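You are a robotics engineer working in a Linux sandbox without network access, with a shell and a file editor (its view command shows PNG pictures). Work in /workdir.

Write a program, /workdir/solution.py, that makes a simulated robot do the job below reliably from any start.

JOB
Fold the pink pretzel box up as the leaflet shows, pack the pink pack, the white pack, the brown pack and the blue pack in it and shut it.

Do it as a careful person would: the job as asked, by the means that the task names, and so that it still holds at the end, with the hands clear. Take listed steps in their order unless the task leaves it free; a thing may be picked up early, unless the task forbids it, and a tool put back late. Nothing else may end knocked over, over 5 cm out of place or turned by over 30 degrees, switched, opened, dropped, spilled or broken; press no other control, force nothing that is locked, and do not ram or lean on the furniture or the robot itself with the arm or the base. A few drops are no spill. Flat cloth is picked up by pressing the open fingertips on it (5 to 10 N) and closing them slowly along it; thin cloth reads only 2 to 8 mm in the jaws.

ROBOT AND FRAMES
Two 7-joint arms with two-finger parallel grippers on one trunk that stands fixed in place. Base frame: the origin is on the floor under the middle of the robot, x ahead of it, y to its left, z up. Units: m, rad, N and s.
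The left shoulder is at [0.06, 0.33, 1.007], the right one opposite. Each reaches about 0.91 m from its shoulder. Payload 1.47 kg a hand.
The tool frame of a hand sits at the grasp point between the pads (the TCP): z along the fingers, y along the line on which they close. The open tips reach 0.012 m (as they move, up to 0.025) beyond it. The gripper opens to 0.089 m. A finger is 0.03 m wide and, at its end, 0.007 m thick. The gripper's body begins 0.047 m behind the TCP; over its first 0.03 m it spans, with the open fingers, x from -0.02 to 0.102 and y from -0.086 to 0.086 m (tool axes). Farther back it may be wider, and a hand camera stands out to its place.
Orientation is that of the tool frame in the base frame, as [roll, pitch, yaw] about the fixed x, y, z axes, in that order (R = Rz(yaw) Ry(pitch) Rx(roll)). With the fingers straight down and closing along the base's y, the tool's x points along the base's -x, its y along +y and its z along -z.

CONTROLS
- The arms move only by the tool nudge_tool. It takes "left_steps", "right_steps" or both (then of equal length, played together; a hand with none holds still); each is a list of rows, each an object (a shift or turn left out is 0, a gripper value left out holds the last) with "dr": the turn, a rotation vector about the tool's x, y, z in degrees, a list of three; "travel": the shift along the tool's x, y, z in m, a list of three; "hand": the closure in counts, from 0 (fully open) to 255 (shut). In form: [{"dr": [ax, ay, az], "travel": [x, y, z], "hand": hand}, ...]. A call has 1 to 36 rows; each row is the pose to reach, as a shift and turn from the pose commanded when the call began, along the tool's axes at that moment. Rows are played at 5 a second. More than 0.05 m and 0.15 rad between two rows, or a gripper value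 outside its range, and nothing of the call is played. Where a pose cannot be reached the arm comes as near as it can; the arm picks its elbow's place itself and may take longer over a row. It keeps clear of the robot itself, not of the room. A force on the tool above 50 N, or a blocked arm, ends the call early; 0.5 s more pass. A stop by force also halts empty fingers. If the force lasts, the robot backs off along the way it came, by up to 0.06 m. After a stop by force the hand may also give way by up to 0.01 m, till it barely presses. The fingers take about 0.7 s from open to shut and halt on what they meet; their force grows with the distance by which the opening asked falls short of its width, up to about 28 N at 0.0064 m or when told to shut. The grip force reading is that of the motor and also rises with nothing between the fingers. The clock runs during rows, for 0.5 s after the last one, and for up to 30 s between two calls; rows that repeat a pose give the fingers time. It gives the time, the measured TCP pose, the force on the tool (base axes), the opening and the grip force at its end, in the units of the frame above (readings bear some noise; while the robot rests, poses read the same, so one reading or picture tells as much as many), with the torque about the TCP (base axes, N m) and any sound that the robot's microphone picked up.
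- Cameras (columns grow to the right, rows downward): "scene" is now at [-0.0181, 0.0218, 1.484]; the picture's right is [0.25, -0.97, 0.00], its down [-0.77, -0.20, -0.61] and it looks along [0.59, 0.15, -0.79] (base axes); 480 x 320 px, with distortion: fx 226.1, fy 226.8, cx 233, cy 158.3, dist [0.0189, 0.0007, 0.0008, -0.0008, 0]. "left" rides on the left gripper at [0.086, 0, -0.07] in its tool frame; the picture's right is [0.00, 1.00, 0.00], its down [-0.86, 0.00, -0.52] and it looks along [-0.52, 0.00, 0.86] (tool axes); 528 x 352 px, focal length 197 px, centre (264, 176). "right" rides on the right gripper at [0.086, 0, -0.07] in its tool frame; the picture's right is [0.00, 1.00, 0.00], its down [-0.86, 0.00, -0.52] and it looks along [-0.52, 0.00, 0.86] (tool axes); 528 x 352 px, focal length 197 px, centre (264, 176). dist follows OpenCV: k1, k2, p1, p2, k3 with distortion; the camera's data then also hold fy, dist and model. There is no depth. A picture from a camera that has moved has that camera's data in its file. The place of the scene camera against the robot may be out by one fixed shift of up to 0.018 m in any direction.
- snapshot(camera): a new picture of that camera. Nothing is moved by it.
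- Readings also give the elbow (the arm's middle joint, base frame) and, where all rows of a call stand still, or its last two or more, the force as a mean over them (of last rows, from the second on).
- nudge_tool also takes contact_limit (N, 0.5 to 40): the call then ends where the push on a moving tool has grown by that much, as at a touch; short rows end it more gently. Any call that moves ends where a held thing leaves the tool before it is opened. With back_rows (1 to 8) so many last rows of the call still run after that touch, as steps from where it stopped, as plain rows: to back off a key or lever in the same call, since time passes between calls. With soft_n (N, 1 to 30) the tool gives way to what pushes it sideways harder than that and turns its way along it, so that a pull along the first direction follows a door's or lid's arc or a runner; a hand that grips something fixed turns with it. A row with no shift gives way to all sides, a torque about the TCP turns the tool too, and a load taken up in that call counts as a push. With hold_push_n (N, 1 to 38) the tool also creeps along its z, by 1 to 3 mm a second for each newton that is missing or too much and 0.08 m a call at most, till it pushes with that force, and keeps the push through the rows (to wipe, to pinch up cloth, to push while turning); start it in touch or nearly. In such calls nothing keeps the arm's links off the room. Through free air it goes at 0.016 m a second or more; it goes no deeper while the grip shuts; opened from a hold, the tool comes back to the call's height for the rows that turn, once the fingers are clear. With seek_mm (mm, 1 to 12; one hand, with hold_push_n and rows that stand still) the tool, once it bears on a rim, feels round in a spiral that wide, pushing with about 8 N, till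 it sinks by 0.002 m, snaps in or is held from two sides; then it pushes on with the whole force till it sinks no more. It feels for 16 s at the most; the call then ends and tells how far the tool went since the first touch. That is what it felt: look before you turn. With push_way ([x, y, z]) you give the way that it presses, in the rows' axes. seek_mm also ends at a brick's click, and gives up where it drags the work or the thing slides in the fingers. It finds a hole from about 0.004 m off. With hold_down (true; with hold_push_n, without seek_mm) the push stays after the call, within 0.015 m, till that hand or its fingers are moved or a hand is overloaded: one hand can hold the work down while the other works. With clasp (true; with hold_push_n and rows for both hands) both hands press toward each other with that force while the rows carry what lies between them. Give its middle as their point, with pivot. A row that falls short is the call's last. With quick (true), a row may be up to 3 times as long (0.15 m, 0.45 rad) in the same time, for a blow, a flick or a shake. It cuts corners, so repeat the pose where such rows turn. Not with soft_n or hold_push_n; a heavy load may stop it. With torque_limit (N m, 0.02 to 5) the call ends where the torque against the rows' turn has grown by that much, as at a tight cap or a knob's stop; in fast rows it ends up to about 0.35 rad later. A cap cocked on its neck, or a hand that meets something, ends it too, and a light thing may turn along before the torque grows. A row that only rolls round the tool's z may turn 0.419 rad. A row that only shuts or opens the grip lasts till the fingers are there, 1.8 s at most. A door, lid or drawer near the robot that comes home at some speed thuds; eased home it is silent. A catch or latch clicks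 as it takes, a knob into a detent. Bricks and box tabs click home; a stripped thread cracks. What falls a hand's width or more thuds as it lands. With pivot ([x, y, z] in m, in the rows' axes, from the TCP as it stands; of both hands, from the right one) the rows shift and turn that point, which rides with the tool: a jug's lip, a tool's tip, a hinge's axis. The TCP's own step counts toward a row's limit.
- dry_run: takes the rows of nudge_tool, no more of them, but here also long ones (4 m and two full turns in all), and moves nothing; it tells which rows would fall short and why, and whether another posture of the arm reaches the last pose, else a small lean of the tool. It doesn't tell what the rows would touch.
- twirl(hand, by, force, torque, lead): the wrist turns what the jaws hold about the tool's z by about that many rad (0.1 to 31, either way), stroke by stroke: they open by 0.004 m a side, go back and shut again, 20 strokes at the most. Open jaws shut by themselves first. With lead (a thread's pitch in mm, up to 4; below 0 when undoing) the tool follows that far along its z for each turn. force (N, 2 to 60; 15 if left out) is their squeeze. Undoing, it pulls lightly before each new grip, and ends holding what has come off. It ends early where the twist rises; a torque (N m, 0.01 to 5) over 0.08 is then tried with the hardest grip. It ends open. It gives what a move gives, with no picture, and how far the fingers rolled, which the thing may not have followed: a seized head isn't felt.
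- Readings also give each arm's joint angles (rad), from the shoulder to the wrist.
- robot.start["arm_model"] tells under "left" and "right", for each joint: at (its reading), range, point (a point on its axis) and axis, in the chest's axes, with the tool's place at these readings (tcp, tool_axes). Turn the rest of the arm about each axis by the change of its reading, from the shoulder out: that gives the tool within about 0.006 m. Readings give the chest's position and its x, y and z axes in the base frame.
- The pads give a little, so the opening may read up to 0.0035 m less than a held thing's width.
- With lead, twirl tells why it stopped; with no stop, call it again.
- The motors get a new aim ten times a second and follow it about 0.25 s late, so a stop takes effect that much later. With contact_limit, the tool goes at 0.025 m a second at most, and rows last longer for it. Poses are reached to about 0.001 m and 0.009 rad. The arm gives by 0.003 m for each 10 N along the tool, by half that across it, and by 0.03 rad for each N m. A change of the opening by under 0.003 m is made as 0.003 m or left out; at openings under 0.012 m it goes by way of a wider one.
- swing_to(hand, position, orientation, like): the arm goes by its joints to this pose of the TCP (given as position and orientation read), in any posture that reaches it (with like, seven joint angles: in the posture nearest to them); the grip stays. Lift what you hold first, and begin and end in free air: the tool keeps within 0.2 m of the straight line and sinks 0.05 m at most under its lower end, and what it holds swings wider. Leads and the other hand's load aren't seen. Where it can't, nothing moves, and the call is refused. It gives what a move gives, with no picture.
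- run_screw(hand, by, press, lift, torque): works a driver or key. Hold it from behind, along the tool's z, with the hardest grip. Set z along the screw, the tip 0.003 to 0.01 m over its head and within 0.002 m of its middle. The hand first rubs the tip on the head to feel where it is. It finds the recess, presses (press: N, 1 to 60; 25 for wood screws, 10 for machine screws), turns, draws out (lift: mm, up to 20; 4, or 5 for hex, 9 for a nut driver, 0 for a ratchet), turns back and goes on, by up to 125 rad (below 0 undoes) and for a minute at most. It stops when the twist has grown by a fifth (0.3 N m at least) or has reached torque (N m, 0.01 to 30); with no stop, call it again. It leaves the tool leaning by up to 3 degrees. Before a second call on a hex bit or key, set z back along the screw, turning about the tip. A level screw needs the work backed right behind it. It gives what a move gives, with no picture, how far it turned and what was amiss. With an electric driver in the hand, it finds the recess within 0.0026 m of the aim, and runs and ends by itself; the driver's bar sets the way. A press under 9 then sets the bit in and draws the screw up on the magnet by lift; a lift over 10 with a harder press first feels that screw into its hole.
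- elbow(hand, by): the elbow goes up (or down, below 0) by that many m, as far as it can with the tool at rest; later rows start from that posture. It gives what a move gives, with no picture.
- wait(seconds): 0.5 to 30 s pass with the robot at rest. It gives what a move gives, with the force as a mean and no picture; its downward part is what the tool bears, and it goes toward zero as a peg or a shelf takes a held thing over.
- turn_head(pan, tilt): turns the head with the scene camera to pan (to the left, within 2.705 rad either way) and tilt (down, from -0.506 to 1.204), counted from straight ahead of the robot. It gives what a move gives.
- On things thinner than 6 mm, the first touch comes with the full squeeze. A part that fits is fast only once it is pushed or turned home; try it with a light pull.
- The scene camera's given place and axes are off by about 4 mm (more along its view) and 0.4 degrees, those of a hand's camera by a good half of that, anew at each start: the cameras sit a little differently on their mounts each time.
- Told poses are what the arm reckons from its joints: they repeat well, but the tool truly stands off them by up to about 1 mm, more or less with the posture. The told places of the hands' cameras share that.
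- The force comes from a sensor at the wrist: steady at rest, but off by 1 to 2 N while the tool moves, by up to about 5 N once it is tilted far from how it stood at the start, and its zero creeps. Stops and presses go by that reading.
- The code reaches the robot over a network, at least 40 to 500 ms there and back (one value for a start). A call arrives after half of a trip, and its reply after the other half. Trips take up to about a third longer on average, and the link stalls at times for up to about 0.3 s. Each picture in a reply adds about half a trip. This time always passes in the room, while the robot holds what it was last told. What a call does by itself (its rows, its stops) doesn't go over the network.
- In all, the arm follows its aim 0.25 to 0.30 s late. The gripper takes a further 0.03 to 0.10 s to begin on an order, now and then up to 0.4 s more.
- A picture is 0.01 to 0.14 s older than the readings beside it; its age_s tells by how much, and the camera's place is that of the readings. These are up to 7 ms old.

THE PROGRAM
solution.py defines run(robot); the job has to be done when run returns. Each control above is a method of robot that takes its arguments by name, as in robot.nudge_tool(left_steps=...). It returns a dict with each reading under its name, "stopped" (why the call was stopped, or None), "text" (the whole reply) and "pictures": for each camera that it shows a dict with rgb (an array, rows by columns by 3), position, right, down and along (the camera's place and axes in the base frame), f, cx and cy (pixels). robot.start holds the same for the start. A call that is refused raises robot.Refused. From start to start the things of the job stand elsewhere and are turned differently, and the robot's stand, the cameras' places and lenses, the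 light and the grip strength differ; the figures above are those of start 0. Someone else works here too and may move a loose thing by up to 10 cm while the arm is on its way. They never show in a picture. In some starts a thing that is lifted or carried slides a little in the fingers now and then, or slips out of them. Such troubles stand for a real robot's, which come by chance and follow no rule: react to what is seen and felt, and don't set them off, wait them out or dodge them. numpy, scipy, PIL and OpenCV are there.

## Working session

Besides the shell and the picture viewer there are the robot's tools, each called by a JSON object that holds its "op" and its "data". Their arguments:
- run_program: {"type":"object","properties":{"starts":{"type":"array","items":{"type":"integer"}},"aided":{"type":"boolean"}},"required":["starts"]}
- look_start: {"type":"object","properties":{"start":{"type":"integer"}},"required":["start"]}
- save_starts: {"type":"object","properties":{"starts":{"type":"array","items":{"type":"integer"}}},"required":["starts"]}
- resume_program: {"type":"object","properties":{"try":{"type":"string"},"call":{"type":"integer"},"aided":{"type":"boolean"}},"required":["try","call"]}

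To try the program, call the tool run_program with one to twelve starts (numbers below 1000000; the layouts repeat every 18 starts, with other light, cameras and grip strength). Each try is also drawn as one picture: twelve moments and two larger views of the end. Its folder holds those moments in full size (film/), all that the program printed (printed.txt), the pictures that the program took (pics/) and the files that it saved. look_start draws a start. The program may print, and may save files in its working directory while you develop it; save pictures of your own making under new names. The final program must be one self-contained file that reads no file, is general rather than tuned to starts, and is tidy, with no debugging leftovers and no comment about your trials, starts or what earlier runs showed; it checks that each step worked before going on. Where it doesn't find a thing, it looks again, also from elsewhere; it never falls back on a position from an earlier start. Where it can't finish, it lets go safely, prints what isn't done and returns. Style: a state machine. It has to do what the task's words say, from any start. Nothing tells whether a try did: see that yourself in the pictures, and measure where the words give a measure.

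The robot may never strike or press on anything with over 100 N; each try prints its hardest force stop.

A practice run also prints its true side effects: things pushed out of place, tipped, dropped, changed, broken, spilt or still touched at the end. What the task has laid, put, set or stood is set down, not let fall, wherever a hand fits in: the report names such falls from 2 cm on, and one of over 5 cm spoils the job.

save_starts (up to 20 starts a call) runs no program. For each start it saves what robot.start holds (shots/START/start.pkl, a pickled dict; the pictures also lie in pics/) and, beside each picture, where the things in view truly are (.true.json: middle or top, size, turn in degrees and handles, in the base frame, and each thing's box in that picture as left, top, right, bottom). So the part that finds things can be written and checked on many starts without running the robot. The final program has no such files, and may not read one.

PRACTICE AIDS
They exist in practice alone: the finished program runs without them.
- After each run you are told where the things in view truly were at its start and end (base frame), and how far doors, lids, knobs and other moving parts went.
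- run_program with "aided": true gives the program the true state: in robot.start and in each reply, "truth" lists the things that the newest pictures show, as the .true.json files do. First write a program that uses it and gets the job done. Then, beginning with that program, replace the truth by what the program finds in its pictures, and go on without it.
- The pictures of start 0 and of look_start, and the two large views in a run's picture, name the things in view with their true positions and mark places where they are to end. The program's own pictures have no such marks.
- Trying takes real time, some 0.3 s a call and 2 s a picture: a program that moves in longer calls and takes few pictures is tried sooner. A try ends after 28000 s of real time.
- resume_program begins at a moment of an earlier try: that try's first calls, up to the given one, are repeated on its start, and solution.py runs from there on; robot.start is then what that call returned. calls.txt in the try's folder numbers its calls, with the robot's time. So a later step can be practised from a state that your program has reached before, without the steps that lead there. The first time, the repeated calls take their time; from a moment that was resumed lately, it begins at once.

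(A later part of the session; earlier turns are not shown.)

{"op": "run_program", "data": {"starts": [114,115,116,117,118,119,120,121,122,123,124,125], "aided": true}}

```text
start 114: the program ran to its end; ended at 871 s after 491 calls; force stops 0; side effects: none; picture: runs/097_start114/film.png
truly, at the start (base frame, m): pink pretzel box middle [0.459, 0.251, 0.741], turned 15.0 degrees; pink pack middle [0.372, 0.011, 0.75], turned -150.0 degrees; pink pretzel box inside top [0.459, 0.252, 0.742], turned 15.0 degrees; white pack middle [0.387, -0.109, 0.75], turned -71.0 degrees; brown pack middle [0.482, -0.025, 0.75], turned -97.0 degrees; blue pack middle [0.652, -0.03, 0.75], turned 96.0 degrees; pink pretzel box back wall middle [0.43, 0.362, 0.741], turned to -0.0 degrees (shut 90.0, open 0.0); pink pretzel box right side middle [0.566, 0.279, 0.741], turned to -0.0 degrees (shut 90.0, open 0.0); pink pretzel box left side middle [0.352, 0.223, 0.741], turned to -0.0 degrees (shut 90.0, open 0.0); pink pretzel box right back ear middle [0.537, 0.389, 0.741], turned to 0.0 degrees (shut 90.0, open 0.0); pink pretzel box front wall middle [0.488, 0.141, 0.741], turned to -0.0 degrees (shut 90.0, open 0.0); pink pretzel box left back ear middle [0.324, 0.333, 0.741], turned to 0.0 degrees (shut 90.0, open 0.0); pink pretzel box wall top middle [0.496, 0.112, 0.741], turned to -0.0 degrees (shut 90.0, open 0.0); pink pretzel box right front ear middle [0.595, 0.169, 0.741], turned to -0.0 degrees (shut 90.0, open 0.0); pink pretzel box left front ear middle [0.381, 0.113, 0.741], turned to -0.0 degrees (shut 90.0, open 0.0); pink pretzel box inner wall middle [0.503, 0.084, 0.741], turned to -0.0 degrees (shut 90.0, open 0.0)
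truly, at the end (base frame, m): pink pretzel box middle [0.434, -0.018, 0.741], turned 17.0 degrees; pink pretzel box wall top middle [0.459, -0.099, 0.795], turned to 85.6 degrees (shut 90.0, open 0.0); pink pretzel box front wall middle [0.46, -0.101, 0.768], turned to 89.5 degrees (shut 90.0, open 0.0); pink pretzel box lid flap middle [0.457, -0.093, 0.773], turned to 88.1 degrees (shut 90.0, open 0.0); pink pretzel box inner wall middle [0.458, -0.096, 0.769], turned to 93.6 degrees (shut 90.0, open 0.0); white tray middle [0.51, -0.29, 0.75], turned -90.0 degrees; pink pretzel box lid middle [0.432, -0.013, 0.796], turned to 91.7 degrees (shut 90.0, open 0.0); pink pretzel box right lid wing middle [0.509, 0.007, 0.774], turned to 90.7 degrees (shut 90.0, open 0.0); pink pretzel box right side middle [0.513, 0.007, 0.768], turned to 90.3 degrees (shut 90.0, open 0.0); pink pretzel box left lid wing middle [0.357, -0.04, 0.774], turned to 89.3 degrees (shut 90.0, open 0.0); pink pretzel box left side middle [0.354, -0.043, 0.768], turned to 89.4 degrees (shut 90.0, open 0.0); pink pretzel box back wall middle [0.408, 0.066, 0.768], turned to 87.8 degrees (shut 90.0, open 0.0)
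truly, parts that move: pink pretzel box back wall turns from 90 (shut) to 0 (open) degrees: -0 at the start, -3.1 to 90.5 on the way, 87.8 at the end; pink pretzel box right side turns from 90 (shut) to 0 (open) degrees: -0 at the start, -0 to 143.9 on the way, 90.3 at the end; pink pretzel box left side turns from 90 (shut) to 0 (open) degrees: -0 at the start, -0 to 142.9 on the way, 89.4 at the end; pink pretzel box right back ear turns from 90 (shut) to 0 (open) degrees: 0 at the start, -10.5 to 172 on the way, 90.4 at the end; pink pretzel box front wall turns from 90 (shut) to 0 (open) degrees: -0 at the start, -0 to 96.5 on the way, 89.5 at the end; pink pretzel box left back ear turns from 90 (shut) to 0 (open) degrees: 0 at the start, -8.4 to 172 on the way, 91.4 at the end; pink pretzel box wall top turns from 90 (shut) to 0 (open) degrees: -0 at the start, -0.1 to 88.3 on the way, 85.6 at the end; pink pretzel box right front ear turns from 90 (shut) to 0 (open) degrees: -0 at the start, -10.5 to 162.9 on the way, 89.6 at the end
clear: the right hand lost what it held
Done.

start 115: the program ran to its end; ended at 897 s after 488 calls; force stops 0; side effects: none; picture: runs/097_start115/film.png
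truly, at the start (base frame, m): pink pretzel box middle [0.465, 0.055, 0.741], turned 6.0 degrees; pink pack middle [0.476, -0.217, 0.75], turned -96.0 degrees; pink pretzel box inside top [0.465, 0.056, 0.742], turned 6.0 degrees; white pack middle [0.384, -0.176, 0.75], turned 12.0 degrees; brown pack middle [0.593, -0.194, 0.75], turned 177.0 degrees; blue pack middle [0.692, -0.148, 0.75], turned -115.0 degrees; pink pretzel box back wall middle [0.454, 0.168, 0.741], turned to -0.0 degrees (shut 90.0, open 0.0); pink pretzel box left side middle [0.355, 0.044, 0.741], turned to -0.0 degrees (shut 90.0, open 0.0); pink pretzel box left back ear middle [0.344, 0.157, 0.741], turned to 0.0 degrees (shut 90.0, open 0.0); pink pretzel box right side middle [0.575, 0.065, 0.741], turned to 0.0 degrees (shut 90.0, open 0.0); pink pretzel box right back ear middle [0.564, 0.178, 0.741], turned to 0.0 degrees (shut 90.0, open 0.0); pink pretzel box front wall middle [0.476, -0.059, 0.741], turned to -0.0 degrees (shut 90.0, open 0.0); pink pretzel box lid middle [0.443, 0.278, 0.741], turned to 0.0 degrees (shut 90.0, open 0.0); pink pretzel box left front ear middle [0.366, -0.069, 0.741], turned to 0.0 degrees (shut 90.0, open 0.0); pink pretzel box wall top middle [0.479, -0.088, 0.741], turned to -0.0 degrees (shut 90.0, open 0.0); pink pretzel box left lid wing middle [0.342, 0.272, 0.741], turned to 0.0 degrees (shut 90.0, open 0.0)
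truly, at the end (base frame, m): pink pretzel box middle [0.484, 0.003, 0.741], turned 18.0 degrees; pink pretzel box wall top middle [0.51, -0.078, 0.795], turned to 85.6 degrees (shut 90.0, open 0.0); pink pretzel box front wall middle [0.511, -0.08, 0.768], turned to 89.5 degrees (shut 90.0, open 0.0); pink pretzel box lid flap middle [0.508, -0.072, 0.773], turned to 88.3 degrees (shut 90.0, open 0.0); pink pretzel box inner wall middle [0.509, -0.076, 0.769], turned to 93.6 degrees (shut 90.0, open 0.0); pink pretzel box right front ear middle [0.561, -0.061, 0.768], turned to 89.6 degrees (shut 90.0, open 0.0); pink pretzel box lid middle [0.482, 0.008, 0.796], turned to 91.5 degrees (shut 90.0, open 0.0); pink pretzel box right lid wing middle [0.559, 0.029, 0.774], turned to 90.6 degrees (shut 90.0, open 0.0); pink pretzel box right side middle [0.563, 0.028, 0.768], turned to 90.1 degrees (shut 90.0, open 0.0); pink pretzel box left lid wing middle [0.407, -0.021, 0.774], turned to 90.2 degrees (shut 90.0, open 0.0); pink pretzel box left side middle [0.404, -0.023, 0.768], turned to 89.4 degrees (shut 90.0, open 0.0); pink pretzel box back wall middle [0.456, 0.086, 0.768], turned to 88.0 degrees (shut 90.0, open 0.0); white tray middle [0.56, -0.44, 0.75], turned -90.0 degrees; fountain auger middle [0.68, 0.52, 0.815], turned -90.0 degrees; small fountain tier middle [0.575, 0.57, 0.753], turned -90.0 degrees; box leaflet middle [0.847, 0.154, 0.873], turned -80.0 degrees
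truly, parts that move: pink pretzel box back wall turns from 90 (shut) to 0 (open) degrees: -0 at the start, -1.6 to 90.5 on the way, 88 at the end; pink pretzel box left side turns from 90 (shut) to 0 (open) degrees: -0 at the start, -0 to 143.7 on the way, 89.4 at the end; pink pretzel box left back ear turns from 90 (shut) to 0 (open) degrees: 0 at the start, -10.1 to 172 on the way, 91.7 at the end; pink pretzel box right side turns from 90 (shut) to 0 (open) degrees: 0 at the start, 0 to 143.4 on the way, 90.1 at the end; pink pretzel box right back ear turns from 90 (shut) to 0 (open) degrees: 0 at the start, -9.3 to 172 on the way, 94 at the end; pink pretzel box front wall turns from 90 (shut) to 0 (open) degrees: -0 at the start, -0 to 96.7 on the way, 89.5 at the end; pink pretzel box lid turns from 90 (shut) to 0 (open) degrees: 0 at the start, -0.1 to 91.6 on the way, 91.5 at the end; pink pretzel box left front ear turns from 90 (shut) to 0 (open) degrees: 0 at the start, -10.1 to 166.2 on the way, 89.6 at the end
Done.

start 116: the program ran to its end; ended at 931 s after 471 calls; force stops 0; side effects: none; picture: runs/097_start116/film.png
truly, at the start (base frame, m): pink pretzel box middle [0.536, 0.234, 0.741], turned 0.0 degrees; pink pack middle [0.474, -0.059, 0.75], turned -180.0 degrees; pink pretzel box inside top [0.536, 0.235, 0.742], turned 0.0 degrees; white pack middle [0.383, -0.072, 0.75], turned 120.0 degrees; brown pack middle [0.671, -0.03, 0.75], turned 159.0 degrees; blue pack middle [0.574, -0.084, 0.75], turned 92.0 degrees; pink pretzel box left side middle [0.426, 0.235, 0.741], turned to -0.0 degrees (shut 90.0, open 0.0); pink pretzel box left back ear middle [0.427, 0.348, 0.741], turned to 0.0 degrees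 (shut 90.0, open 0.0); pink pretzel box left front ear middle [0.425, 0.121, 0.741], turned to -0.0 degrees (shut 90.0, open 0.0); pink pretzel box back wall middle [0.537, 0.348, 0.741], turned to -0.0 degrees (shut 90.0, open 0.0); pink pretzel box front wall middle [0.536, 0.12, 0.741], turned to -0.0 degrees (shut 90.0, open 0.0); pink pretzel box wall top middle [0.536, 0.091, 0.741], turned to -0.0 degrees (shut 90.0, open 0.0); pink pretzel box left lid wing middle [0.436, 0.463, 0.741], turned to 0.0 degrees (shut 90.0, open 0.0); pink pretzel box inner wall middle [0.535, 0.062, 0.741], turned to -0.0 degrees (shut 90.0, open 0.0); pink pretzel box right side middle [0.647, 0.234, 0.741], turned to -0.0 degrees (shut 90.0, open 0.0); pink pretzel box lid middle [0.538, 0.459, 0.741], turned to 0.0 degrees (shut 90.0, open 0.0)
truly, at the end (base frame, m): pink pretzel box middle [0.432, -0.021, 0.741], turned 17.0 degrees; pink pretzel box wall top middle [0.457, -0.102, 0.795], turned to 85.7 degrees (shut 90.0, open 0.0); pink pretzel box lid flap middle [0.455, -0.096, 0.774], turned to 88.5 degrees (shut 90.0, open 0.0); pink pretzel box front wall middle [0.458, -0.104, 0.768], turned to 89.5 degrees (shut 90.0, open 0.0); pink pretzel box inner wall middle [0.456, -0.099, 0.769], turned to 93.5 degrees (shut 90.0, open 0.0); pink pretzel box right front ear middle [0.509, -0.085, 0.768], turned to 89.6 degrees (shut 90.0, open 0.0); white tray middle [0.51, -0.29, 0.75], turned -90.0 degrees; pink pretzel box lid middle [0.43, -0.015, 0.796], turned to 91.3 degrees (shut 90.0, open 0.0); pink pretzel box right lid wing middle [0.508, 0.004, 0.775], turned to 90.9 degrees (shut 90.0, open 0.0); pink pretzel box right side middle [0.512, 0.004, 0.768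], turned to 89.4 degrees (shut 90.0, open 0.0); pink pretzel box left lid wing middle [0.355, -0.043, 0.775], turned to 90.7 degrees (shut 90.0, open 0.0); pink pretzel box left side middle [0.352, -0.045, 0.768], turned to 89.5 degrees (shut 90.0, open 0.0); pink pretzel box right back ear middle [0.459, 0.076, 0.768], turned to 91.4 degrees (shut 90.0, open 0.0); pink pretzel box back wall middle [0.406, 0.064, 0.768], turned to 87.9 degrees (shut 90.0, open 0.0)
truly, parts that move: pink pretzel box left side turns from 90 (shut) to 0 (open) degrees: -0 at the start, -0 to 143.8 on the way, 89.5 at the end; pink pretzel box left back ear turns from 90 (shut) to 0 (open) degrees: 0 at the start, -10 to 172 on the way, 92.7 at the end; pink pretzel box left front ear turns from 90 (shut) to 0 (open) degrees: -0 at the start, -10 to 163.4 on the way, 89.6 at the end; pink pretzel box back wall turns from 90 (shut) to 0 (open) degrees: -0 at the start, -3.2 to 90.5 on the way, 87.9 at the end; pink pretzel box front wall turns from 90 (shut) to 0 (open) degrees: -0 at the start, -0 to 95.5 on the way, 89.5 at the end; pink pretzel box wall top turns from 90 (shut) to 0 (open) degrees: -0 at the start, -0.1 to 88.4 on the way, 85.7 at the end; pink pretzel box left lid wing turns from 90 (shut) to 0 (open) degrees: 0 at the start, 0 to 172 on the way, 90.7 at the end; pink pretzel box inner wall turns from 90 (shut) to 0 (open) degrees: -0 at the start, -0 to 108.3 on the way, 93.5 at the end
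Done.

start 117: the program ran to its end; ended at 968 s after 498 calls; force stops 0; side effects: none; picture: runs/097_start117/film.png
truly, at the start (base frame, m): pink pretzel box middle [0.651, 0.226, 0.741], turned 18.0 degrees; pink pack middle [0.546, -0.03, 0.75], turned -21.0 degrees; pink pretzel box inside top [0.651, 0.227, 0.742], turned 18.0 degrees; white pack middle [0.514, -0.15, 0.75], turned 132.0 degrees; brown pack middle [0.701, -0.031, 0.75], turned -80.0 degrees; blue pack middle [0.763, -0.177, 0.75], turned -65.0 degrees; white tray middle [0.61, -0.34, 0.75], turned -90.0 degrees; pink pretzel box left back ear middle [0.511, 0.299, 0.741], turned to 0.0 degrees (shut 90.0, open 0.0); pink pretzel box left side middle [0.546, 0.191, 0.741], turned to -0.0 degrees (shut 90.0, open 0.0); pink pretzel box left lid wing middle [0.483, 0.411, 0.741], turned to 0.0 degrees (shut 90.0, open 0.0); pink pretzel box back wall middle [0.615, 0.335, 0.741], turned to -0.0 degrees (shut 90.0, open 0.0); pink pretzel box inner wall middle [0.706, 0.063, 0.741], turned to -0.0 degrees (shut 90.0, open 0.0); pink pretzel box lid middle [0.581, 0.44, 0.741], turned to 0.0 degrees (shut 90.0, open 0.0); pink pretzel box left front ear middle [0.583, 0.083, 0.741], turned to -0.0 degrees (shut 90.0, open 0.0); pink pretzel box wall top middle [0.697, 0.09, 0.741], turned to -0.0 degrees (shut 90.0, open 0.0); pink pretzel box front wall middle [0.687, 0.118, 0.741], turned to -0.0 degrees (shut 90.0, open 0.0)
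truly, at the end (base frame, m): pink pretzel box middle [0.529, 0.017, 0.741], turned 18.0 degrees; pink pretzel box wall top middle [0.555, -0.064, 0.795], turned to 85.6 degrees (shut 90.0, open 0.0); pink pretzel box front wall middle [0.556, -0.066, 0.768], turned to 89.5 degrees (shut 90.0, open 0.0); pink pretzel box lid flap middle [0.553, -0.058, 0.773], turned to 88.2 degrees (shut 90.0, open 0.0); pink pretzel box inner wall middle [0.554, -0.061, 0.769], turned to 93.6 degrees (shut 90.0, open 0.0); pink pretzel box right front ear middle [0.607, -0.047, 0.768], turned to 89.6 degrees (shut 90.0, open 0.0); pink pretzel box lid middle [0.527, 0.022, 0.795], turned to 91.7 degrees (shut 90.0, open 0.0); pink pretzel box right lid wing middle [0.603, 0.043, 0.774], turned to 92.0 degrees (shut 90.0, open 0.0); white tray middle [0.61, -0.34, 0.75], turned -90.0 degrees; pink pretzel box right side middle [0.608, 0.043, 0.768], turned to 89.5 degrees (shut 90.0, open 0.0); pink pretzel box left lid wing middle [0.452, -0.006, 0.774], turned to 91.1 degrees (shut 90.0, open 0.0); pink pretzel box left side middle [0.449, -0.009, 0.768], turned to 90.1 degrees (shut 90.0, open 0.0); pink pretzel box back wall middle [0.501, 0.101, 0.768], turned to 88.0 degrees (shut 90.0, open 0.0)
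truly, parts that move: pink pretzel box left back ear turns from 90 (shut) to 0 (open) degrees: 0 at the start, -11.3 to 172 on the way, 94.2 at the end; pink pretzel box left side turns from 90 (shut) to 0 (open) degrees: -0 at the start, -0 to 144.4 on the way, 90.1 at the end; pink pretzel box left lid wing turns from 90 (shut) to 0 (open) degrees: 0 at the start, -0.1 to 172 on the way, 91.1 at the end; pink pretzel box back wall turns from 90 (shut) to 0 (open) degrees: -0 at the start, -1.4 to 90.5 on the way, 88 at the end; pink pretzel box inner wall turns from 90 (shut) to 0 (open) degrees: -0 at the start, -0 to 108.1 on the way, 93.6 at the end; pink pretzel box lid turns from 90 (shut) to 0 (open) degrees: 0 at the start, 0 to 91.7 on the way, 91.7 at the end; pink pretzel box left front ear turns from 90 (shut) to 0 (open) degrees: -0 at the start, -11.4 to 165 on the way, 89.6 at the end; pink pretzel box wall top turns from 90 (shut) to 0 (open) degrees: -0 at the start, -0.1 to 88.3 on the way, 85.6 at the end
Done.

start 118: the program ran to its end; ended at 921 s after 456 calls; force stops 0; side effects: none; picture: runs/097_start118/film.png
truly, at the start (base frame, m): pink pretzel box middle [0.629, 0.169, 0.741], turned -26.0 degrees; pink pack middle [0.518, -0.025, 0.752], turned 7.0 degrees; pink pretzel box inside top [0.629, 0.17, 0.742], turned -26.0 degrees; white pack middle [0.562, -0.132, 0.75], turned -93.0 degrees; brown pack middle [0.778, -0.045, 0.75], turned -6.0 degrees; blue pack middle [0.679, -0.076, 0.75], turned -123.0 degrees; pink pretzel box left side middle [0.529, 0.217, 0.741], turned to 0.0 degrees (shut 90.0, open 0.0); pink pretzel box left back ear middle [0.579, 0.319, 0.741], turned to 0.0 degrees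 (shut 90.0, open 0.0); pink pretzel box left front ear middle [0.479, 0.115, 0.741], turned to -0.0 degrees (shut 90.0, open 0.0); pink pretzel box back wall middle [0.679, 0.271, 0.741], turned to -0.0 degrees (shut 90.0, open 0.0); pink pretzel box front wall middle [0.578, 0.066, 0.741], turned to -0.0 degrees (shut 90.0, open 0.0); pink pretzel box left lid wing middle [0.637, 0.419, 0.741], turned to 0.0 degrees (shut 90.0, open 0.0); pink pretzel box wall top middle [0.566, 0.04, 0.741], turned to -0.0 degrees (shut 90.0, open 0.0); pink pretzel box inner wall middle [0.553, 0.014, 0.741], turned to -0.0 degrees (shut 90.0, open 0.0); pink pretzel box lid middle [0.727, 0.371, 0.741], turned to 0.0 degrees (shut 90.0, open 0.0); pink pretzel box right side middle [0.728, 0.12, 0.741], turned to -0.0 degrees (shut 90.0, open 0.0)
truly, at the end (base frame, m): pink pretzel box middle [0.58, 0.021, 0.741], turned 18.0 degrees; pink pretzel box wall top middle [0.606, -0.06, 0.795], turned to 85.8 degrees (shut 90.0, open 0.0); pink pretzel box lid flap middle [0.604, -0.054, 0.775], turned to 88.6 degrees (shut 90.0, open 0.0); pink pretzel box front wall middle [0.607, -0.062, 0.768], turned to 89.5 degrees (shut 90.0, open 0.0); pink pretzel box inner wall middle [0.605, -0.057, 0.769], turned to 93.4 degrees (shut 90.0, open 0.0); pink pretzel box right front ear middle [0.658, -0.042, 0.768], turned to 89.6 degrees (shut 90.0, open 0.0); white tray middle [0.66, -0.29, 0.75], turned -90.0 degrees; pink pretzel box lid middle [0.578, 0.026, 0.796], turned to 91.2 degrees (shut 90.0, open 0.0); pink pretzel box right lid wing middle [0.654, 0.047, 0.775], turned to 92.2 degrees (shut 90.0, open 0.0); pink pretzel box right side middle [0.659, 0.047, 0.768], turned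 to 89.9 degrees (shut 90.0, open 0.0); pink pretzel box left lid wing middle [0.503, -0.002, 0.775], turned to 91.0 degrees (shut 90.0, open 0.0); pink pretzel box left side middle [0.5, -0.005, 0.768], turned to 89.5 degrees (shut 90.0, open 0.0); pink pretzel box back wall middle [0.552, 0.105, 0.768], turned to 87.9 degrees (shut 90.0, open 0.0)
truly, parts that move: pink pretzel box left side turns from 90 (shut) to 0 (open) degrees: 0 at the start, -0.1 to 143.4 on the way, 89.5 at the end; pink pretzel box left back ear turns from 90 (shut) to 0 (open) degrees: 0 at the start, -9.5 to 172 on the way, 92.3 at the end; pink pretzel box left front ear turns from 90 (shut) to 0 (open) degrees: -0 at the start, -9.5 to 163.8 on the way, 89.6 at the end; pink pretzel box back wall turns from 90 (shut) to 0 (open) degrees: -0 at the start, -1.4 to 90.5 on the way, 87.9 at the end; pink pretzel box front wall turns from 90 (shut) to 0 (open) degrees: -0 at the start, -0 to 95.5 on the way, 89.5 at the end; pink pretzel box left lid wing turns from 90 (shut) to 0 (open) degrees: 0 at the start, -0.7 to 172 on the way, 91 at the end; pink pretzel box wall top turns from 90 (shut) to 0 (open) degrees: -0 at the start, -0.1 to 88.4 on the way, 85.8 at the end; pink pretzel box inner wall turns from 90 (shut) to 0 (open) degrees: -0 at the start, -0 to 108 on the way, 93.4 at the end
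Done.

start 119: the program ran to its end; ended at 804 s after 510 calls; force stops 0; side effects: none; picture: runs/097_start119/film.png
truly, at the start (base frame, m): pink pretzel box middle [0.621, 0.111, 0.741], turned 22.0 degrees; pink pack middle [0.538, -0.141, 0.75], turned 20.0 degrees; pink pretzel box inside top [0.621, 0.112, 0.742], turned 22.0 degrees; white pack middle [0.549, -0.273, 0.75], turned -114.0 degrees; brown pack middle [0.664, -0.19, 0.75], turned -96.0 degrees; blue pack middle [0.861, -0.199, 0.75], turned -75.0 degrees; pink pretzel box left back ear middle [0.477, 0.176, 0.741], turned to 0.0 degrees (shut 90.0, open 0.0); pink pretzel box left side middle [0.518, 0.07, 0.741], turned to -0.0 degrees (shut 90.0, open 0.0); pink pretzel box left lid wing middle [0.443, 0.286, 0.741], turned to 0.0 degrees (shut 90.0, open 0.0); pink pretzel box back wall middle [0.579, 0.217, 0.741], turned to -0.0 degrees (shut 90.0, open 0.0); white tray middle [0.66, -0.44, 0.75], turned -90.0 degrees; pink pretzel box lid middle [0.538, 0.32, 0.741], turned to 0.0 degrees (shut 90.0, open 0.0); pink pretzel box left front ear middle [0.561, -0.036, 0.741], turned to -0.0 degrees (shut 90.0, open 0.0); pink pretzel box front wall middle [0.663, 0.004, 0.741], turned to -0.0 degrees (shut 90.0, open 0.0); pink pretzel box right back ear middle [0.682, 0.257, 0.741], turned to 0.0 degrees (shut 90.0, open 0.0); pink pretzel box lid flap middle [0.499, 0.419, 0.741], turned to 0.0 degrees (shut 90.0, open 0.0)
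truly, at the end (base frame, m): pink pretzel box wall top middle [0.607, -0.064, 0.795], turned to 85.7 degrees (shut 90.0, open 0.0); pink pretzel box front wall middle [0.608, -0.066, 0.768], turned to 89.5 degrees (shut 90.0, open 0.0); pink pretzel box inner wall middle [0.606, -0.062, 0.769], turned to 93.5 degrees (shut 90.0, open 0.0); pink pretzel box lid middle [0.58, 0.02, 0.792], turned to 91.8 degrees (shut 90.0, open 0.0); pink pretzel box right lid wing middle [0.657, 0.042, 0.77], turned to 89.8 degrees (shut 90.0, open 0.0); pink pretzel box right side middle [0.66, 0.042, 0.768], turned to 89.4 degrees (shut 90.0, open 0.0); pink pretzel box left side middle [0.501, -0.009, 0.768], turned to 89.4 degrees (shut 90.0, open 0.0); pink pretzel box back wall middle [0.554, 0.099, 0.768], turned to 90.3 degrees (shut 90.0, open 0.0); white tray middle [0.66, -0.44, 0.75], turned -90.0 degrees; box leaflet middle [0.929, 0.092, 0.873], turned -88.0 degrees; fountain auger middle [0.78, 0.52, 0.815], turned -90.0 degrees; small fountain tier middle [0.675, 0.57, 0.753], turned -90.0 degrees
truly, parts that move: pink pretzel box left back ear turns from 90 (shut) to 0 (open) degrees: 0 at the start, -11.9 to 172 on the way, 90 at the end; pink pretzel box left side turns from 90 (shut) to 0 (open) degrees: -0 at the start, -0 to 144.6 on the way, 89.4 at the end; pink pretzel box left lid wing turns from 90 (shut) to 0 (open) degrees: 0 at the start, 0 to 172 on the way, 89.5 at the end; pink pretzel box back wall turns from 90 (shut) to 0 (open) degrees: -0 at the start, -3.2 to 90.5 on the way, 90.3 at the end; pink pretzel box lid turns from 90 (shut) to 0 (open) degrees: 0 at the start, 0 to 91.8 on the way, 91.8 at the end; pink pretzel box left front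 ear turns from 90 (shut) to 0 (open) degrees: -0 at the start, -12 to 163 on the way, 89.6 at the end; pink pretzel box front wall turns from 90 (shut) to 0 (open) degrees: -0 at the start, -0 to 95.7 on the way, 89.5 at the end; pink pretzel box right back ear turns from 90 (shut) to 0 (open) degrees: 0 at the start, -4.9 to 172 on the way, 90 at the end
Done.

start 120: the program ran to its end; ended at 862 s after 461 calls; force stops 0; side effects: none; picture: runs/097_start120/film.png
truly, at the start (base frame, m): pink pretzel box middle [0.588, 0.145, 0.741], turned 22.0 degrees; pink pack middle [0.589, -0.124, 0.75], turned 17.0 degrees; pink pretzel box inside top [0.587, 0.146, 0.742], turned 22.0 degrees; white pack middle [0.472, -0.207, 0.75], turned -129.0 degrees; brown pack middle [0.688, -0.203, 0.75], turned -78.0 degrees; blue pack middle [0.496, -0.088, 0.75], turned 84.0 degrees; pink pretzel box left back ear middle [0.443, 0.21, 0.741], turned to 0.0 degrees (shut 90.0, open 0.0); pink pretzel box left front ear middle [0.528, -0.002, 0.741], turned to -0.0 degrees (shut 90.0, open 0.0); pink pretzel box left side middle [0.485, 0.104, 0.741], turned to -0.0 degrees (shut 90.0, open 0.0); pink pretzel box left lid wing middle [0.408, 0.32, 0.741], turned to 0.0 degrees (shut 90.0, open 0.0); pink pretzel box back wall middle [0.545, 0.251, 0.741], turned to -0.0 degrees (shut 90.0, open 0.0); pink pretzel box lid middle [0.504, 0.354, 0.741], turned to 0.0 degrees (shut 90.0, open 0.0); pink pretzel box inner wall middle [0.652, -0.015, 0.741], turned to -0.0 degrees (shut 90.0, open 0.0); white tray middle [0.61, -0.39, 0.75], turned -90.0 degrees; pink pretzel box wall top middle [0.641, 0.012, 0.741], turned to -0.0 degrees (shut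 90.0, open 0.0); pink pretzel box front wall middle [0.63, 0.039, 0.741], turned to -0.0 degrees (shut 90.0, open 0.0)
truly, at the end (base frame, m): pink pretzel box middle [0.532, 0.019, 0.741], turned 18.0 degrees; pink pretzel box wall top middle [0.558, -0.062, 0.795], turned to 85.6 degrees (shut 90.0, open 0.0); pink pretzel box lid flap middle [0.556, -0.056, 0.774], turned to 88.5 degrees (shut 90.0, open 0.0); pink pretzel box front wall middle [0.559, -0.064, 0.768], turned to 89.5 degrees (shut 90.0, open 0.0); pink pretzel box inner wall middle [0.558, -0.06, 0.769], turned to 93.6 degrees (shut 90.0, open 0.0); pink pretzel box lid middle [0.53, 0.024, 0.796], turned to 91.3 degrees (shut 90.0, open 0.0); pink pretzel box right lid wing middle [0.607, 0.045, 0.775], turned to 91.4 degrees (shut 90.0, open 0.0); pink pretzel box right side middle [0.611, 0.044, 0.768], turned to 90.3 degrees (shut 90.0, open 0.0); pink pretzel box left lid wing middle [0.456, -0.005, 0.775], turned to 90.4 degrees (shut 90.0, open 0.0); pink pretzel box left side middle [0.452, -0.007, 0.768], turned to 89.4 degrees (shut 90.0, open 0.0); white tray middle [0.61, -0.39, 0.75], turned -90.0 degrees; pink pretzel box back wall middle [0.505, 0.102, 0.768], turned to 87.9 degrees (shut 90.0, open 0.0)
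truly, parts that move: pink pretzel box left back ear turns from 90 (shut) to 0 (open) degrees: 0 at the start, -9.4 to 172 on the way, 91.2 at the end; pink pretzel box left front ear turns from 90 (shut) to 0 (open) degrees: -0 at the start, -9.5 to 165.7 on the way, 89.6 at the end; pink pretzel box left side turns from 90 (shut) to 0 (open) degrees: -0 at the start, -0 to 143.6 on the way, 89.4 at the end; pink pretzel box left lid wing turns from 90 (shut) to 0 (open) degrees: 0 at the start, -0.1 to 172 on the way, 90.4 at the end; pink pretzel box back wall turns from 90 (shut) to 0 (open) degrees: -0 at the start, -2 to 90.5 on the way, 87.9 at the end; pink pretzel box lid turns from 90 (shut) to 0 (open) degrees: 0 at the start, 0 to 91.6 on the way, 91.3 at the end; pink pretzel box inner wall turns from 90 (shut) to 0 (open) degrees: -0 at the start, -0 to 110.2 on the way, 93.6 at the end; pink pretzel box wall top turns from 90 (shut) to 0 (open) degrees: -0 at the start, -0.1 to 88.3 on the way, 85.6 at the end
Done.

start 121: the program ran to its end; ended at 855 s after 481 calls; force stops 0; side effects: none; picture: runs/097_start121/film.png
truly, at the start (base frame, m): pink pretzel box middle [0.55, 0.248, 0.741], turned 10.0 degrees; pink pack middle [0.359, -0.121, 0.75], turned -101.0 degrees; pink pretzel box inside top [0.55, 0.249, 0.742], turned 10.0 degrees; white pack middle [0.414, -0.005, 0.75], turned -90.0 degrees; brown pack middle [0.61, -0.023, 0.75], turned -111.0 degrees; blue pack middle [0.712, -0.066, 0.75], turned -79.0 degrees; pink pretzel box left side middle [0.441, 0.229, 0.741], turned to -0.0 degrees (shut 90.0, open 0.0); pink pretzel box left front ear middle [0.46, 0.117, 0.741], turned to -0.0 degrees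 (shut 90.0, open 0.0); white tray middle [0.51, -0.29, 0.75], turned -90.0 degrees; pink pretzel box front wall middle [0.569, 0.135, 0.741], turned to -0.0 degrees (shut 90.0, open 0.0); pink pretzel box left back ear middle [0.422, 0.341, 0.741], turned to 0.0 degrees (shut 90.0, open 0.0); pink pretzel box wall top middle [0.574, 0.106, 0.741], turned to -0.0 degrees (shut 90.0, open 0.0); pink pretzel box inner wall middle [0.579, 0.078, 0.741], turned to -0.0 degrees (shut 90.0, open 0.0); pink pretzel box back wall middle [0.531, 0.361, 0.741], turned to -0.0 degrees (shut 90.0, open 0.0); pink pretzel box right side middle [0.659, 0.267, 0.741], turned to -0.0 degrees (shut 90.0, open 0.0); pink pretzel box right front ear middle [0.678, 0.154, 0.741], turned to -0.0 degrees (shut 90.0, open 0.0)
truly, at the end (base frame, m): pink pretzel box middle [0.431, -0.018, 0.741], turned 18.0 degrees; pink pretzel box wall top middle [0.458, -0.099, 0.795], turned to 85.6 degrees (shut 90.0, open 0.0); pink pretzel box front wall middle [0.458, -0.101, 0.768], turned to 89.5 degrees (shut 90.0, open 0.0); pink pretzel box lid flap middle [0.456, -0.093, 0.774], turned to 88.1 degrees (shut 90.0, open 0.0); pink pretzel box inner wall middle [0.457, -0.097, 0.769], turned to 93.6 degrees (shut 90.0, open 0.0); pink pretzel box right front ear middle [0.509, -0.083, 0.768], turned to 89.6 degrees (shut 90.0, open 0.0); white tray middle [0.51, -0.29, 0.75], turned -90.0 degrees; pink pretzel box lid middle [0.43, -0.013, 0.796], turned to 91.7 degrees (shut 90.0, open 0.0); pink pretzel box right lid wing middle [0.507, 0.008, 0.774], turned to 90.8 degrees (shut 90.0, open 0.0); pink pretzel box right side middle [0.511, 0.007, 0.768], turned to 90.3 degrees (shut 90.0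, open 0.0); pink pretzel box left lid wing middle [0.355, -0.041, 0.774], turned to 90.0 degrees (shut 90.0, open 0.0); pink pretzel box left side middle [0.352, -0.044, 0.768], turned to 89.4 degrees (shut 90.0, open 0.0); pink pretzel box back wall middle [0.404, 0.066, 0.768], turned to 87.8 degrees (shut 90.0, open 0.0)
truly, parts that move: pink pretzel box left side turns from 90 (shut) to 0 (open) degrees: -0 at the start, -0 to 143.4 on the way, 89.4 at the end; pink pretzel box left front ear turns from 90 (shut) to 0 (open) degrees: -0 at the start, -9.4 to 164.5 on the way, 89.6 at the end; pink pretzel box front wall turns from 90 (shut) to 0 (open) degrees: -0 at the start, -0 to 96.3 on the way, 89.5 at the end; pink pretzel box left back ear turns from 90 (shut) to 0 (open) degrees: 0 at the start, -9.3 to 172 on the way, 91.3 at the end; pink pretzel box wall top turns from 90 (shut) to 0 (open) degrees: -0 at the start, -0.1 to 88.3 on the way, 85.6 at the end; pink pretzel box inner wall turns from 90 (shut) to 0 (open) degrees: -0 at the start, -0 to 108.9 on the way, 93.6 at the end; pink pretzel box back wall turns from 90 (shut) to 0 (open) degrees: -0 at the start, -2.6 to 90.5 on the way, 87.8 at the end; pink pretzel box right side turns from 90 (shut) to 0 (open) degrees: -0 at the start, -0 to 143.8 on the way, 90.3 at the end
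Done.

start 122: the program ran to its end; ended at 772 s after 473 calls; force stops 0; side effects: none; picture: runs/097_start122/film.png
truly, at the start (base frame, m): pink pretzel box middle [0.551, 0.18, 0.741], turned -2.0 degrees; pink pack middle [0.446, -0.063, 0.75], turned 158.0 degrees; pink pretzel box inside top [0.551, 0.181, 0.742], turned -2.0 degrees; white pack middle [0.49, -0.17, 0.75], turned 63.0 degrees; brown pack middle [0.607, -0.093, 0.75], turned -38.0 degrees; blue pack middle [0.719, -0.133, 0.75], turned -157.0 degrees; pink pretzel box left side middle [0.441, 0.184, 0.741], turned to -0.0 degrees (shut 90.0, open 0.0); pink pretzel box inner wall middle [0.544, 0.008, 0.741], turned to -0.0 degrees (shut 90.0, open 0.0); pink pretzel box left front ear middle [0.436, 0.07, 0.741], turned to -0.0 degrees (shut 90.0, open 0.0); pink pretzel box wall top middle [0.545, 0.036, 0.741], turned to -0.0 degrees (shut 90.0, open 0.0); pink pretzel box left back ear middle [0.446, 0.298, 0.741], turned to 0.0 degrees (shut 90.0, open 0.0); pink pretzel box front wall middle [0.547, 0.066, 0.741], turned to -0.0 degrees (shut 90.0, open 0.0); white tray middle [0.61, -0.34, 0.75], turned -90.0 degrees; pink pretzel box back wall middle [0.556, 0.294, 0.741], turned to -0.0 degrees (shut 90.0, open 0.0); pink pretzel box right side middle [0.662, 0.175, 0.741], turned to -0.0 degrees (shut 90.0, open 0.0); pink pretzel box left lid wing middle [0.459, 0.412, 0.741], turned to 0.0 degrees (shut 90.0, open 0.0)
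truly, at the end (base frame, m): pink pretzel box middle [0.532, 0.02, 0.741], turned 18.0 degrees; pink pretzel box wall top middle [0.558, -0.061, 0.795], turned to 85.8 degrees (shut 90.0, open 0.0); pink pretzel box lid flap middle [0.556, -0.055, 0.775], turned to 88.5 degrees (shut 90.0, open 0.0); pink pretzel box front wall middle [0.558, -0.064, 0.768], turned to 89.5 degrees (shut 90.0, open 0.0); pink pretzel box inner wall middle [0.557, -0.059, 0.769], turned to 93.4 degrees (shut 90.0, open 0.0); pink pretzel box right front ear middle [0.61, -0.045, 0.768], turned to 89.6 degrees (shut 90.0, open 0.0); pink pretzel box lid middle [0.53, 0.025, 0.796], turned to 91.3 degrees (shut 90.0, open 0.0); pink pretzel box right lid wing middle [0.608, 0.045, 0.775], turned to 89.6 degrees (shut 90.0, open 0.0); pink pretzel box right side middle [0.612, 0.045, 0.768], turned to 89.4 degrees (shut 90.0, open 0.0); white tray middle [0.61, -0.34, 0.75], turned -90.0 degrees; pink pretzel box left lid wing middle [0.455, -0.003, 0.775], turned to 89.4 degrees (shut 90.0, open 0.0); pink pretzel box left side middle [0.452, -0.006, 0.768], turned to 89.7 degrees (shut 90.0, open 0.0); pink pretzel box back wall middle [0.506, 0.104, 0.768], turned to 87.7 degrees (shut 90.0, open 0.0)
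truly, parts that move: pink pretzel box left side turns from 90 (shut) to 0 (open) degrees: -0 at the start, -0 to 144.8 on the way, 89.7 at the end; pink pretzel box inner wall turns from 90 (shut) to 0 (open) degrees: -0 at the start, -0 to 108.8 on the way, 93.4 at the end; pink pretzel box left front ear turns from 90 (shut) to 0 (open) degrees: -0 at the start, -12.4 to 164.6 on the way, 89.6 at the end; pink pretzel box wall top turns from 90 (shut) to 0 (open) degrees: -0 at the start, -0.1 to 88.5 on the way, 85.8 at the end; pink pretzel box left back ear turns from 90 (shut) to 0 (open) degrees: 0 at the start, -12.4 to 172 on the way, 90.1 at the end; pink pretzel box front wall turns from 90 (shut) to 0 (open) degrees: -0 at the start, -0 to 95.8 on the way, 89.5 at the end; pink pretzel box back wall turns from 90 (shut) to 0 (open) degrees: -0 at the start, -3 to 90.5 on the way, 87.7 at the end; pink pretzel box right side turns from 90 (shut) to 0 (open) degrees: -0 at the start, -0 to 144.2 on the way, 89.4 at the end
Done.

start 123: the program ran to its end; ended at 1048 s after 494 calls; force stops 0; side effects: none; picture: runs/097_start123/film.png
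truly, at the start (base frame, m): pink pretzel box middle [0.648, 0.245, 0.741], turned 26.0 degrees; pink pack middle [0.54, 0.002, 0.75], turned 141.0 degrees; pink pretzel box inside top [0.648, 0.246, 0.742], turned 26.0 degrees; white pack middle [0.547, -0.119, 0.75], turned -14.0 degrees; brown pack middle [0.683, -0.026, 0.75], turned 79.0 degrees; blue pack middle [0.714, -0.12, 0.75], turned 91.0 degrees; pink pretzel box left back ear middle [0.5, 0.3, 0.741], turned to 0.0 degrees (shut 90.0, open 0.0); pink pretzel box left side middle [0.549, 0.197, 0.741], turned to -0.0 degrees (shut 90.0, open 0.0); pink pretzel box left lid wing middle [0.458, 0.407, 0.741], turned to 0.0 degrees (shut 90.0, open 0.0); pink pretzel box left front ear middle [0.598, 0.095, 0.741], turned to -0.0 degrees (shut 90.0, open 0.0); white tray middle [0.66, -0.29, 0.75], turned -90.0 degrees; pink pretzel box back wall middle [0.599, 0.348, 0.741], turned to -0.0 degrees (shut 90.0, open 0.0); pink pretzel box lid middle [0.551, 0.448, 0.741], turned to 0.0 degrees (shut 90.0, open 0.0); pink pretzel box front wall middle [0.698, 0.142, 0.741], turned to -0.0 degrees (shut 90.0, open 0.0); pink pretzel box wall top middle [0.711, 0.116, 0.741], turned to -0.0 degrees (shut 90.0, open 0.0); pink pretzel box inner wall middle [0.723, 0.09, 0.741], turned to -0.0 degrees (shut 90.0, open 0.0)
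truly, at the end (base frame, m): pink pretzel box middle [0.583, 0.019, 0.741], turned 18.0 degrees; pink pretzel box wall top middle [0.609, -0.062, 0.795], turned to 85.6 degrees (shut 90.0, open 0.0); pink pretzel box front wall middle [0.61, -0.064, 0.768], turned to 89.5 degrees (shut 90.0, open 0.0); pink pretzel box lid flap middle [0.607, -0.056, 0.774], turned to 88.4 degrees (shut 90.0, open 0.0); pink pretzel box inner wall middle [0.608, -0.059, 0.769], turned to 93.6 degrees (shut 90.0, open 0.0); pink pretzel box right front ear middle [0.66, -0.045, 0.768], turned to 89.6 degrees (shut 90.0, open 0.0); white tray middle [0.66, -0.29, 0.75], turned -90.0 degrees; pink pretzel box lid middle [0.581, 0.024, 0.796], turned to 91.4 degrees (shut 90.0, open 0.0); pink pretzel box right lid wing middle [0.658, 0.045, 0.774], turned to 91.4 degrees (shut 90.0, open 0.0); pink pretzel box right side middle [0.662, 0.045, 0.768], turned to 90.2 degrees (shut 90.0, open 0.0); pink pretzel box left lid wing middle [0.507, -0.004, 0.774], turned to 91.6 degrees (shut 90.0, open 0.0); pink pretzel box left side middle [0.503, -0.007, 0.768], turned to 89.5 degrees (shut 90.0, open 0.0); pink pretzel box back wall middle [0.556, 0.103, 0.768], turned to 88.0 degrees (shut 90.0, open 0.0)
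truly, parts that move: pink pretzel box left back ear turns from 90 (shut) to 0 (open) degrees: 0 at the start, -9.4 to 172 on the way, 93.2 at the end; pink pretzel box left side turns from 90 (shut) to 0 (open) degrees: -0 at the start, -0 to 143.3 on the way, 89.5 at the end; pink pretzel box left lid wing turns from 90 (shut) to 0 (open) degrees: 0 at the start, 0 to 172 on the way, 91.6 at the end; pink pretzel box left front ear turns from 90 (shut) to 0 (open) degrees: -0 at the start, -9.4 to 166.9 on the way, 89.6 at the end; pink pretzel box back wall turns from 90 (shut) to 0 (open) degrees: -0 at the start, -1.8 to 90.5 on the way, 88 at the end; pink pretzel box lid turns from 90 (shut) to 0 (open) degrees: 0 at the start, 0 to 91.6 on the way, 91.4 at the end; pink pretzel box front wall turns from 90 (shut) to 0 (open) degrees: -0 at the start, -0 to 96.4 on the way, 89.5 at the end; pink pretzel box wall top turns from 90 (shut) to 0 (open) degrees: -0 at the start, -0.2 to 88.3 on the way, 85.6 at the end
Done.

start 124: the program ran to its end; ended at 966 s after 530 calls; force stops 0; side effects: pink pack was let fall 2 cm into its place; picture: runs/097_start124/film.png
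truly, at the start (base frame, m): pink pretzel box middle [0.611, 0.21, 0.741], turned 21.0 degrees; pink pack middle [0.526, -0.001, 0.75], turned -94.0 degrees; pink pretzel box inside top [0.61, 0.211, 0.742], turned 21.0 degrees; white pack middle [0.544, -0.12, 0.75], turned 100.0 degrees; brown pack middle [0.709, -0.01, 0.75], turned 83.0 degrees; blue pack middle [0.692, -0.115, 0.75], turned -27.0 degrees; pink pretzel box left back ear middle [0.467, 0.277, 0.741], turned to 0.0 degrees (shut 90.0, open 0.0); pink pretzel box left side middle [0.507, 0.171, 0.741], turned to -0.0 degrees (shut 90.0, open 0.0); pink pretzel box left lid wing middle [0.435, 0.388, 0.741], turned to 0.0 degrees (shut 90.0, open 0.0); pink pretzel box back wall middle [0.57, 0.317, 0.741], turned to -0.0 degrees (shut 90.0, open 0.0); pink pretzel box lid middle [0.531, 0.42, 0.741], turned to 0.0 degrees (shut 90.0, open 0.0); pink pretzel box left front ear middle [0.548, 0.064, 0.741], turned to -0.0 degrees (shut 90.0, open 0.0); white tray middle [0.66, -0.29, 0.75], turned -90.0 degrees; pink pretzel box front wall middle [0.651, 0.103, 0.741], turned to -0.0 degrees (shut 90.0, open 0.0); pink pretzel box lid flap middle [0.494, 0.52, 0.741], turned to 0.0 degrees (shut 90.0, open 0.0); pink pretzel box right back ear middle [0.674, 0.355, 0.741], turned to 0.0 degrees (shut 90.0, open 0.0)
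truly, at the end (base frame, m): pink pretzel box middle [0.58, 0.018, 0.741], turned 18.0 degrees; pink pretzel box wall top middle [0.607, -0.063, 0.795], turned to 85.7 degrees (shut 90.0, open 0.0); pink pretzel box lid flap middle [0.605, -0.057, 0.775], turned to 88.5 degrees (shut 90.0, open 0.0); pink pretzel box front wall middle [0.607, -0.065, 0.768], turned to 89.5 degrees (shut 90.0, open 0.0); pink pretzel box inner wall middle [0.606, -0.06, 0.769], turned to 93.5 degrees (shut 90.0, open 0.0); pink pretzel box right front ear middle [0.658, -0.046, 0.768], turned to 89.6 degrees (shut 90.0, open 0.0); white tray middle [0.66, -0.29, 0.75], turned -90.0 degrees; pink pretzel box lid middle [0.579, 0.023, 0.796], turned to 91.3 degrees (shut 90.0, open 0.0); pink pretzel box right lid wing middle [0.655, 0.044, 0.775], turned to 91.9 degrees (shut 90.0, open 0.0); pink pretzel box right side middle [0.66, 0.044, 0.768], turned to 90.3 degrees (shut 90.0, open 0.0); pink pretzel box left lid wing middle [0.504, -0.006, 0.775], turned to 90.3 degrees (shut 90.0, open 0.0); pink pretzel box left side middle [0.501, -0.008, 0.768], turned to 89.4 degrees (shut 90.0, open 0.0); pink pretzel box back wall middle [0.553, 0.102, 0.768], turned to 87.8 degrees (shut 90.0, open 0.0)
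truly, parts that move: pink pretzel box left back ear turns from 90 (shut) to 0 (open) degrees: 0 at the start, -9.1 to 172 on the way, 91.5 at the end; pink pretzel box left side turns from 90 (shut) to 0 (open) degrees: -0 at the start, -0 to 143.3 on the way, 89.4 at the end; pink pretzel box left lid wing turns from 90 (shut) to 0 (open) degrees: 0 at the start, -0.1 to 172 on the way, 90.3 at the end; pink pretzel box back wall turns from 90 (shut) to 0 (open) degrees: -0 at the start, -2.6 to 90.5 on the way, 87.8 at the end; pink pretzel box lid turns from 90 (shut) to 0 (open) degrees: 0 at the start, 0 to 91.6 on the way, 91.3 at the end; pink pretzel box left front ear turns from 90 (shut) to 0 (open) degrees: -0 at the start, -9.1 to 165.5 on the way, 89.6 at the end; pink pretzel box front wall turns from 90 (shut) to 0 (open) degrees: -0 at the start, -0 to 96.1 on the way, 89.5 at the end; pink pretzel box lid flap turns from 90 (shut) to 0 (open) degrees: 0 at the start, -16.9 to 152.5 on the way, 88.5 at the end
fill: the right hand lost what it held
Done.

start 125: the program ran to its end; ended at 878 s after 479 calls; force stops 0; side effects: none; picture: runs/097_start125/film.png
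truly, at the start (base frame, m): pink pretzel box middle [0.508, 0.119, 0.741], turned -36.0 degrees; pink pack middle [0.435, -0.062, 0.752], turned -69.0 degrees; pink pretzel box inside top [0.509, 0.12, 0.742], turned -36.0 degrees; white pack middle [0.459, -0.189, 0.75], turned -89.0 degrees; brown pack middle [0.732, -0.089, 0.75], turned 168.0 degrees; blue pack middle [0.629, -0.099, 0.75], turned -115.0 degrees; pink pretzel box left front ear middle [0.352, 0.092, 0.741], turned to -0.0 degrees (shut 90.0, open 0.0); pink pretzel box left side middle [0.419, 0.184, 0.741], turned to -0.0 degrees (shut 90.0, open 0.0); pink pretzel box front wall middle [0.44, 0.027, 0.741], turned to -0.0 degrees (shut 90.0, open 0.0); pink pretzel box wall top middle [0.423, 0.003, 0.741], turned to -0.0 degrees (shut 90.0, open 0.0); pink pretzel box inner wall middle [0.406, -0.02, 0.741], turned to -0.0 degrees (shut 90.0, open 0.0); white tray middle [0.56, -0.34, 0.75], turned -90.0 degrees; pink pretzel box left back ear middle [0.487, 0.276, 0.741], turned to 0.0 degrees (shut 90.0, open 0.0); pink pretzel box right front ear middle [0.529, -0.038, 0.741], turned to -0.0 degrees (shut 90.0, open 0.0); pink pretzel box back wall middle [0.576, 0.211, 0.741], turned to -0.0 degrees (shut 90.0, open 0.0); pink pretzel box right side middle [0.597, 0.053, 0.741], turned to 0.0 degrees (shut 90.0, open 0.0)
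truly, at the end (base frame, m): pink pretzel box middle [0.483, 0.003, 0.741], turned 18.0 degrees; pink pretzel box wall top middle [0.509, -0.077, 0.795], turned to 85.8 degrees (shut 90.0, open 0.0); pink pretzel box front wall middle [0.51, -0.08, 0.768], turned to 89.5 degrees (shut 90.0, open 0.0); pink pretzel box lid flap middle [0.507, -0.072, 0.774], turned to 88.4 degrees (shut 90.0, open 0.0); pink pretzel box inner wall middle [0.508, -0.075, 0.769], turned to 93.4 degrees (shut 90.0, open 0.0); pink pretzel box right front ear middle [0.56, -0.061, 0.768], turned to 89.6 degrees (shut 90.0, open 0.0); pink pretzel box lid middle [0.481, 0.009, 0.796], turned to 91.5 degrees (shut 90.0, open 0.0); white tray middle [0.56, -0.339, 0.75], turned -90.0 degrees; pink pretzel box right lid wing middle [0.558, 0.029, 0.774], turned to 90.9 degrees (shut 90.0, open 0.0); pink pretzel box right side middle [0.562, 0.029, 0.768], turned to 90.4 degrees (shut 90.0, open 0.0); pink pretzel box left lid wing middle [0.406, -0.02, 0.774], turned to 90.0 degrees (shut 90.0, open 0.0); pink pretzel box left side middle [0.403, -0.022, 0.768], turned to 89.4 degrees (shut 90.0, open 0.0); pink pretzel box back wall middle [0.456, 0.087, 0.768], turned to 87.9 degrees (shut 90.0, open 0.0)
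truly, parts that move: pink pretzel box left front ear turns from 90 (shut) to 0 (open) degrees: -0 at the start, -8.7 to 166 on the way, 89.6 at the end; pink pretzel box left side turns from 90 (shut) to 0 (open) degrees: -0 at the start, -0 to 143 on the way, 89.4 at the end; pink pretzel box front wall turns from 90 (shut) to 0 (open) degrees: -0 at the start, -0 to 97 on the way, 89.5 at the end; pink pretzel box wall top turns from 90 (shut) to 0 (open) degrees: -0 at the start, -0.1 to 88.5 on the way, 85.8 at the end; pink pretzel box inner wall turns from 90 (shut) to 0 (open) degrees: -0 at the start, -0 to 109.8 on the way, 93.4 at the end; pink pretzel box left back ear turns from 90 (shut) to 0 (open) degrees: 0 at the start, -8.7 to 172 on the way, 91.6 at the end; pink pretzel box right front ear turns from 90 (shut) to 0 (open) degrees: -0 at the start, -8.6 to 161.5 on the way, 89.6 at the end; pink pretzel box back wall turns from 90 (shut) to 0 (open) degrees: -0 at the start, -2.3 to 90.5 on the way, 87.9 at the end
Done.
```

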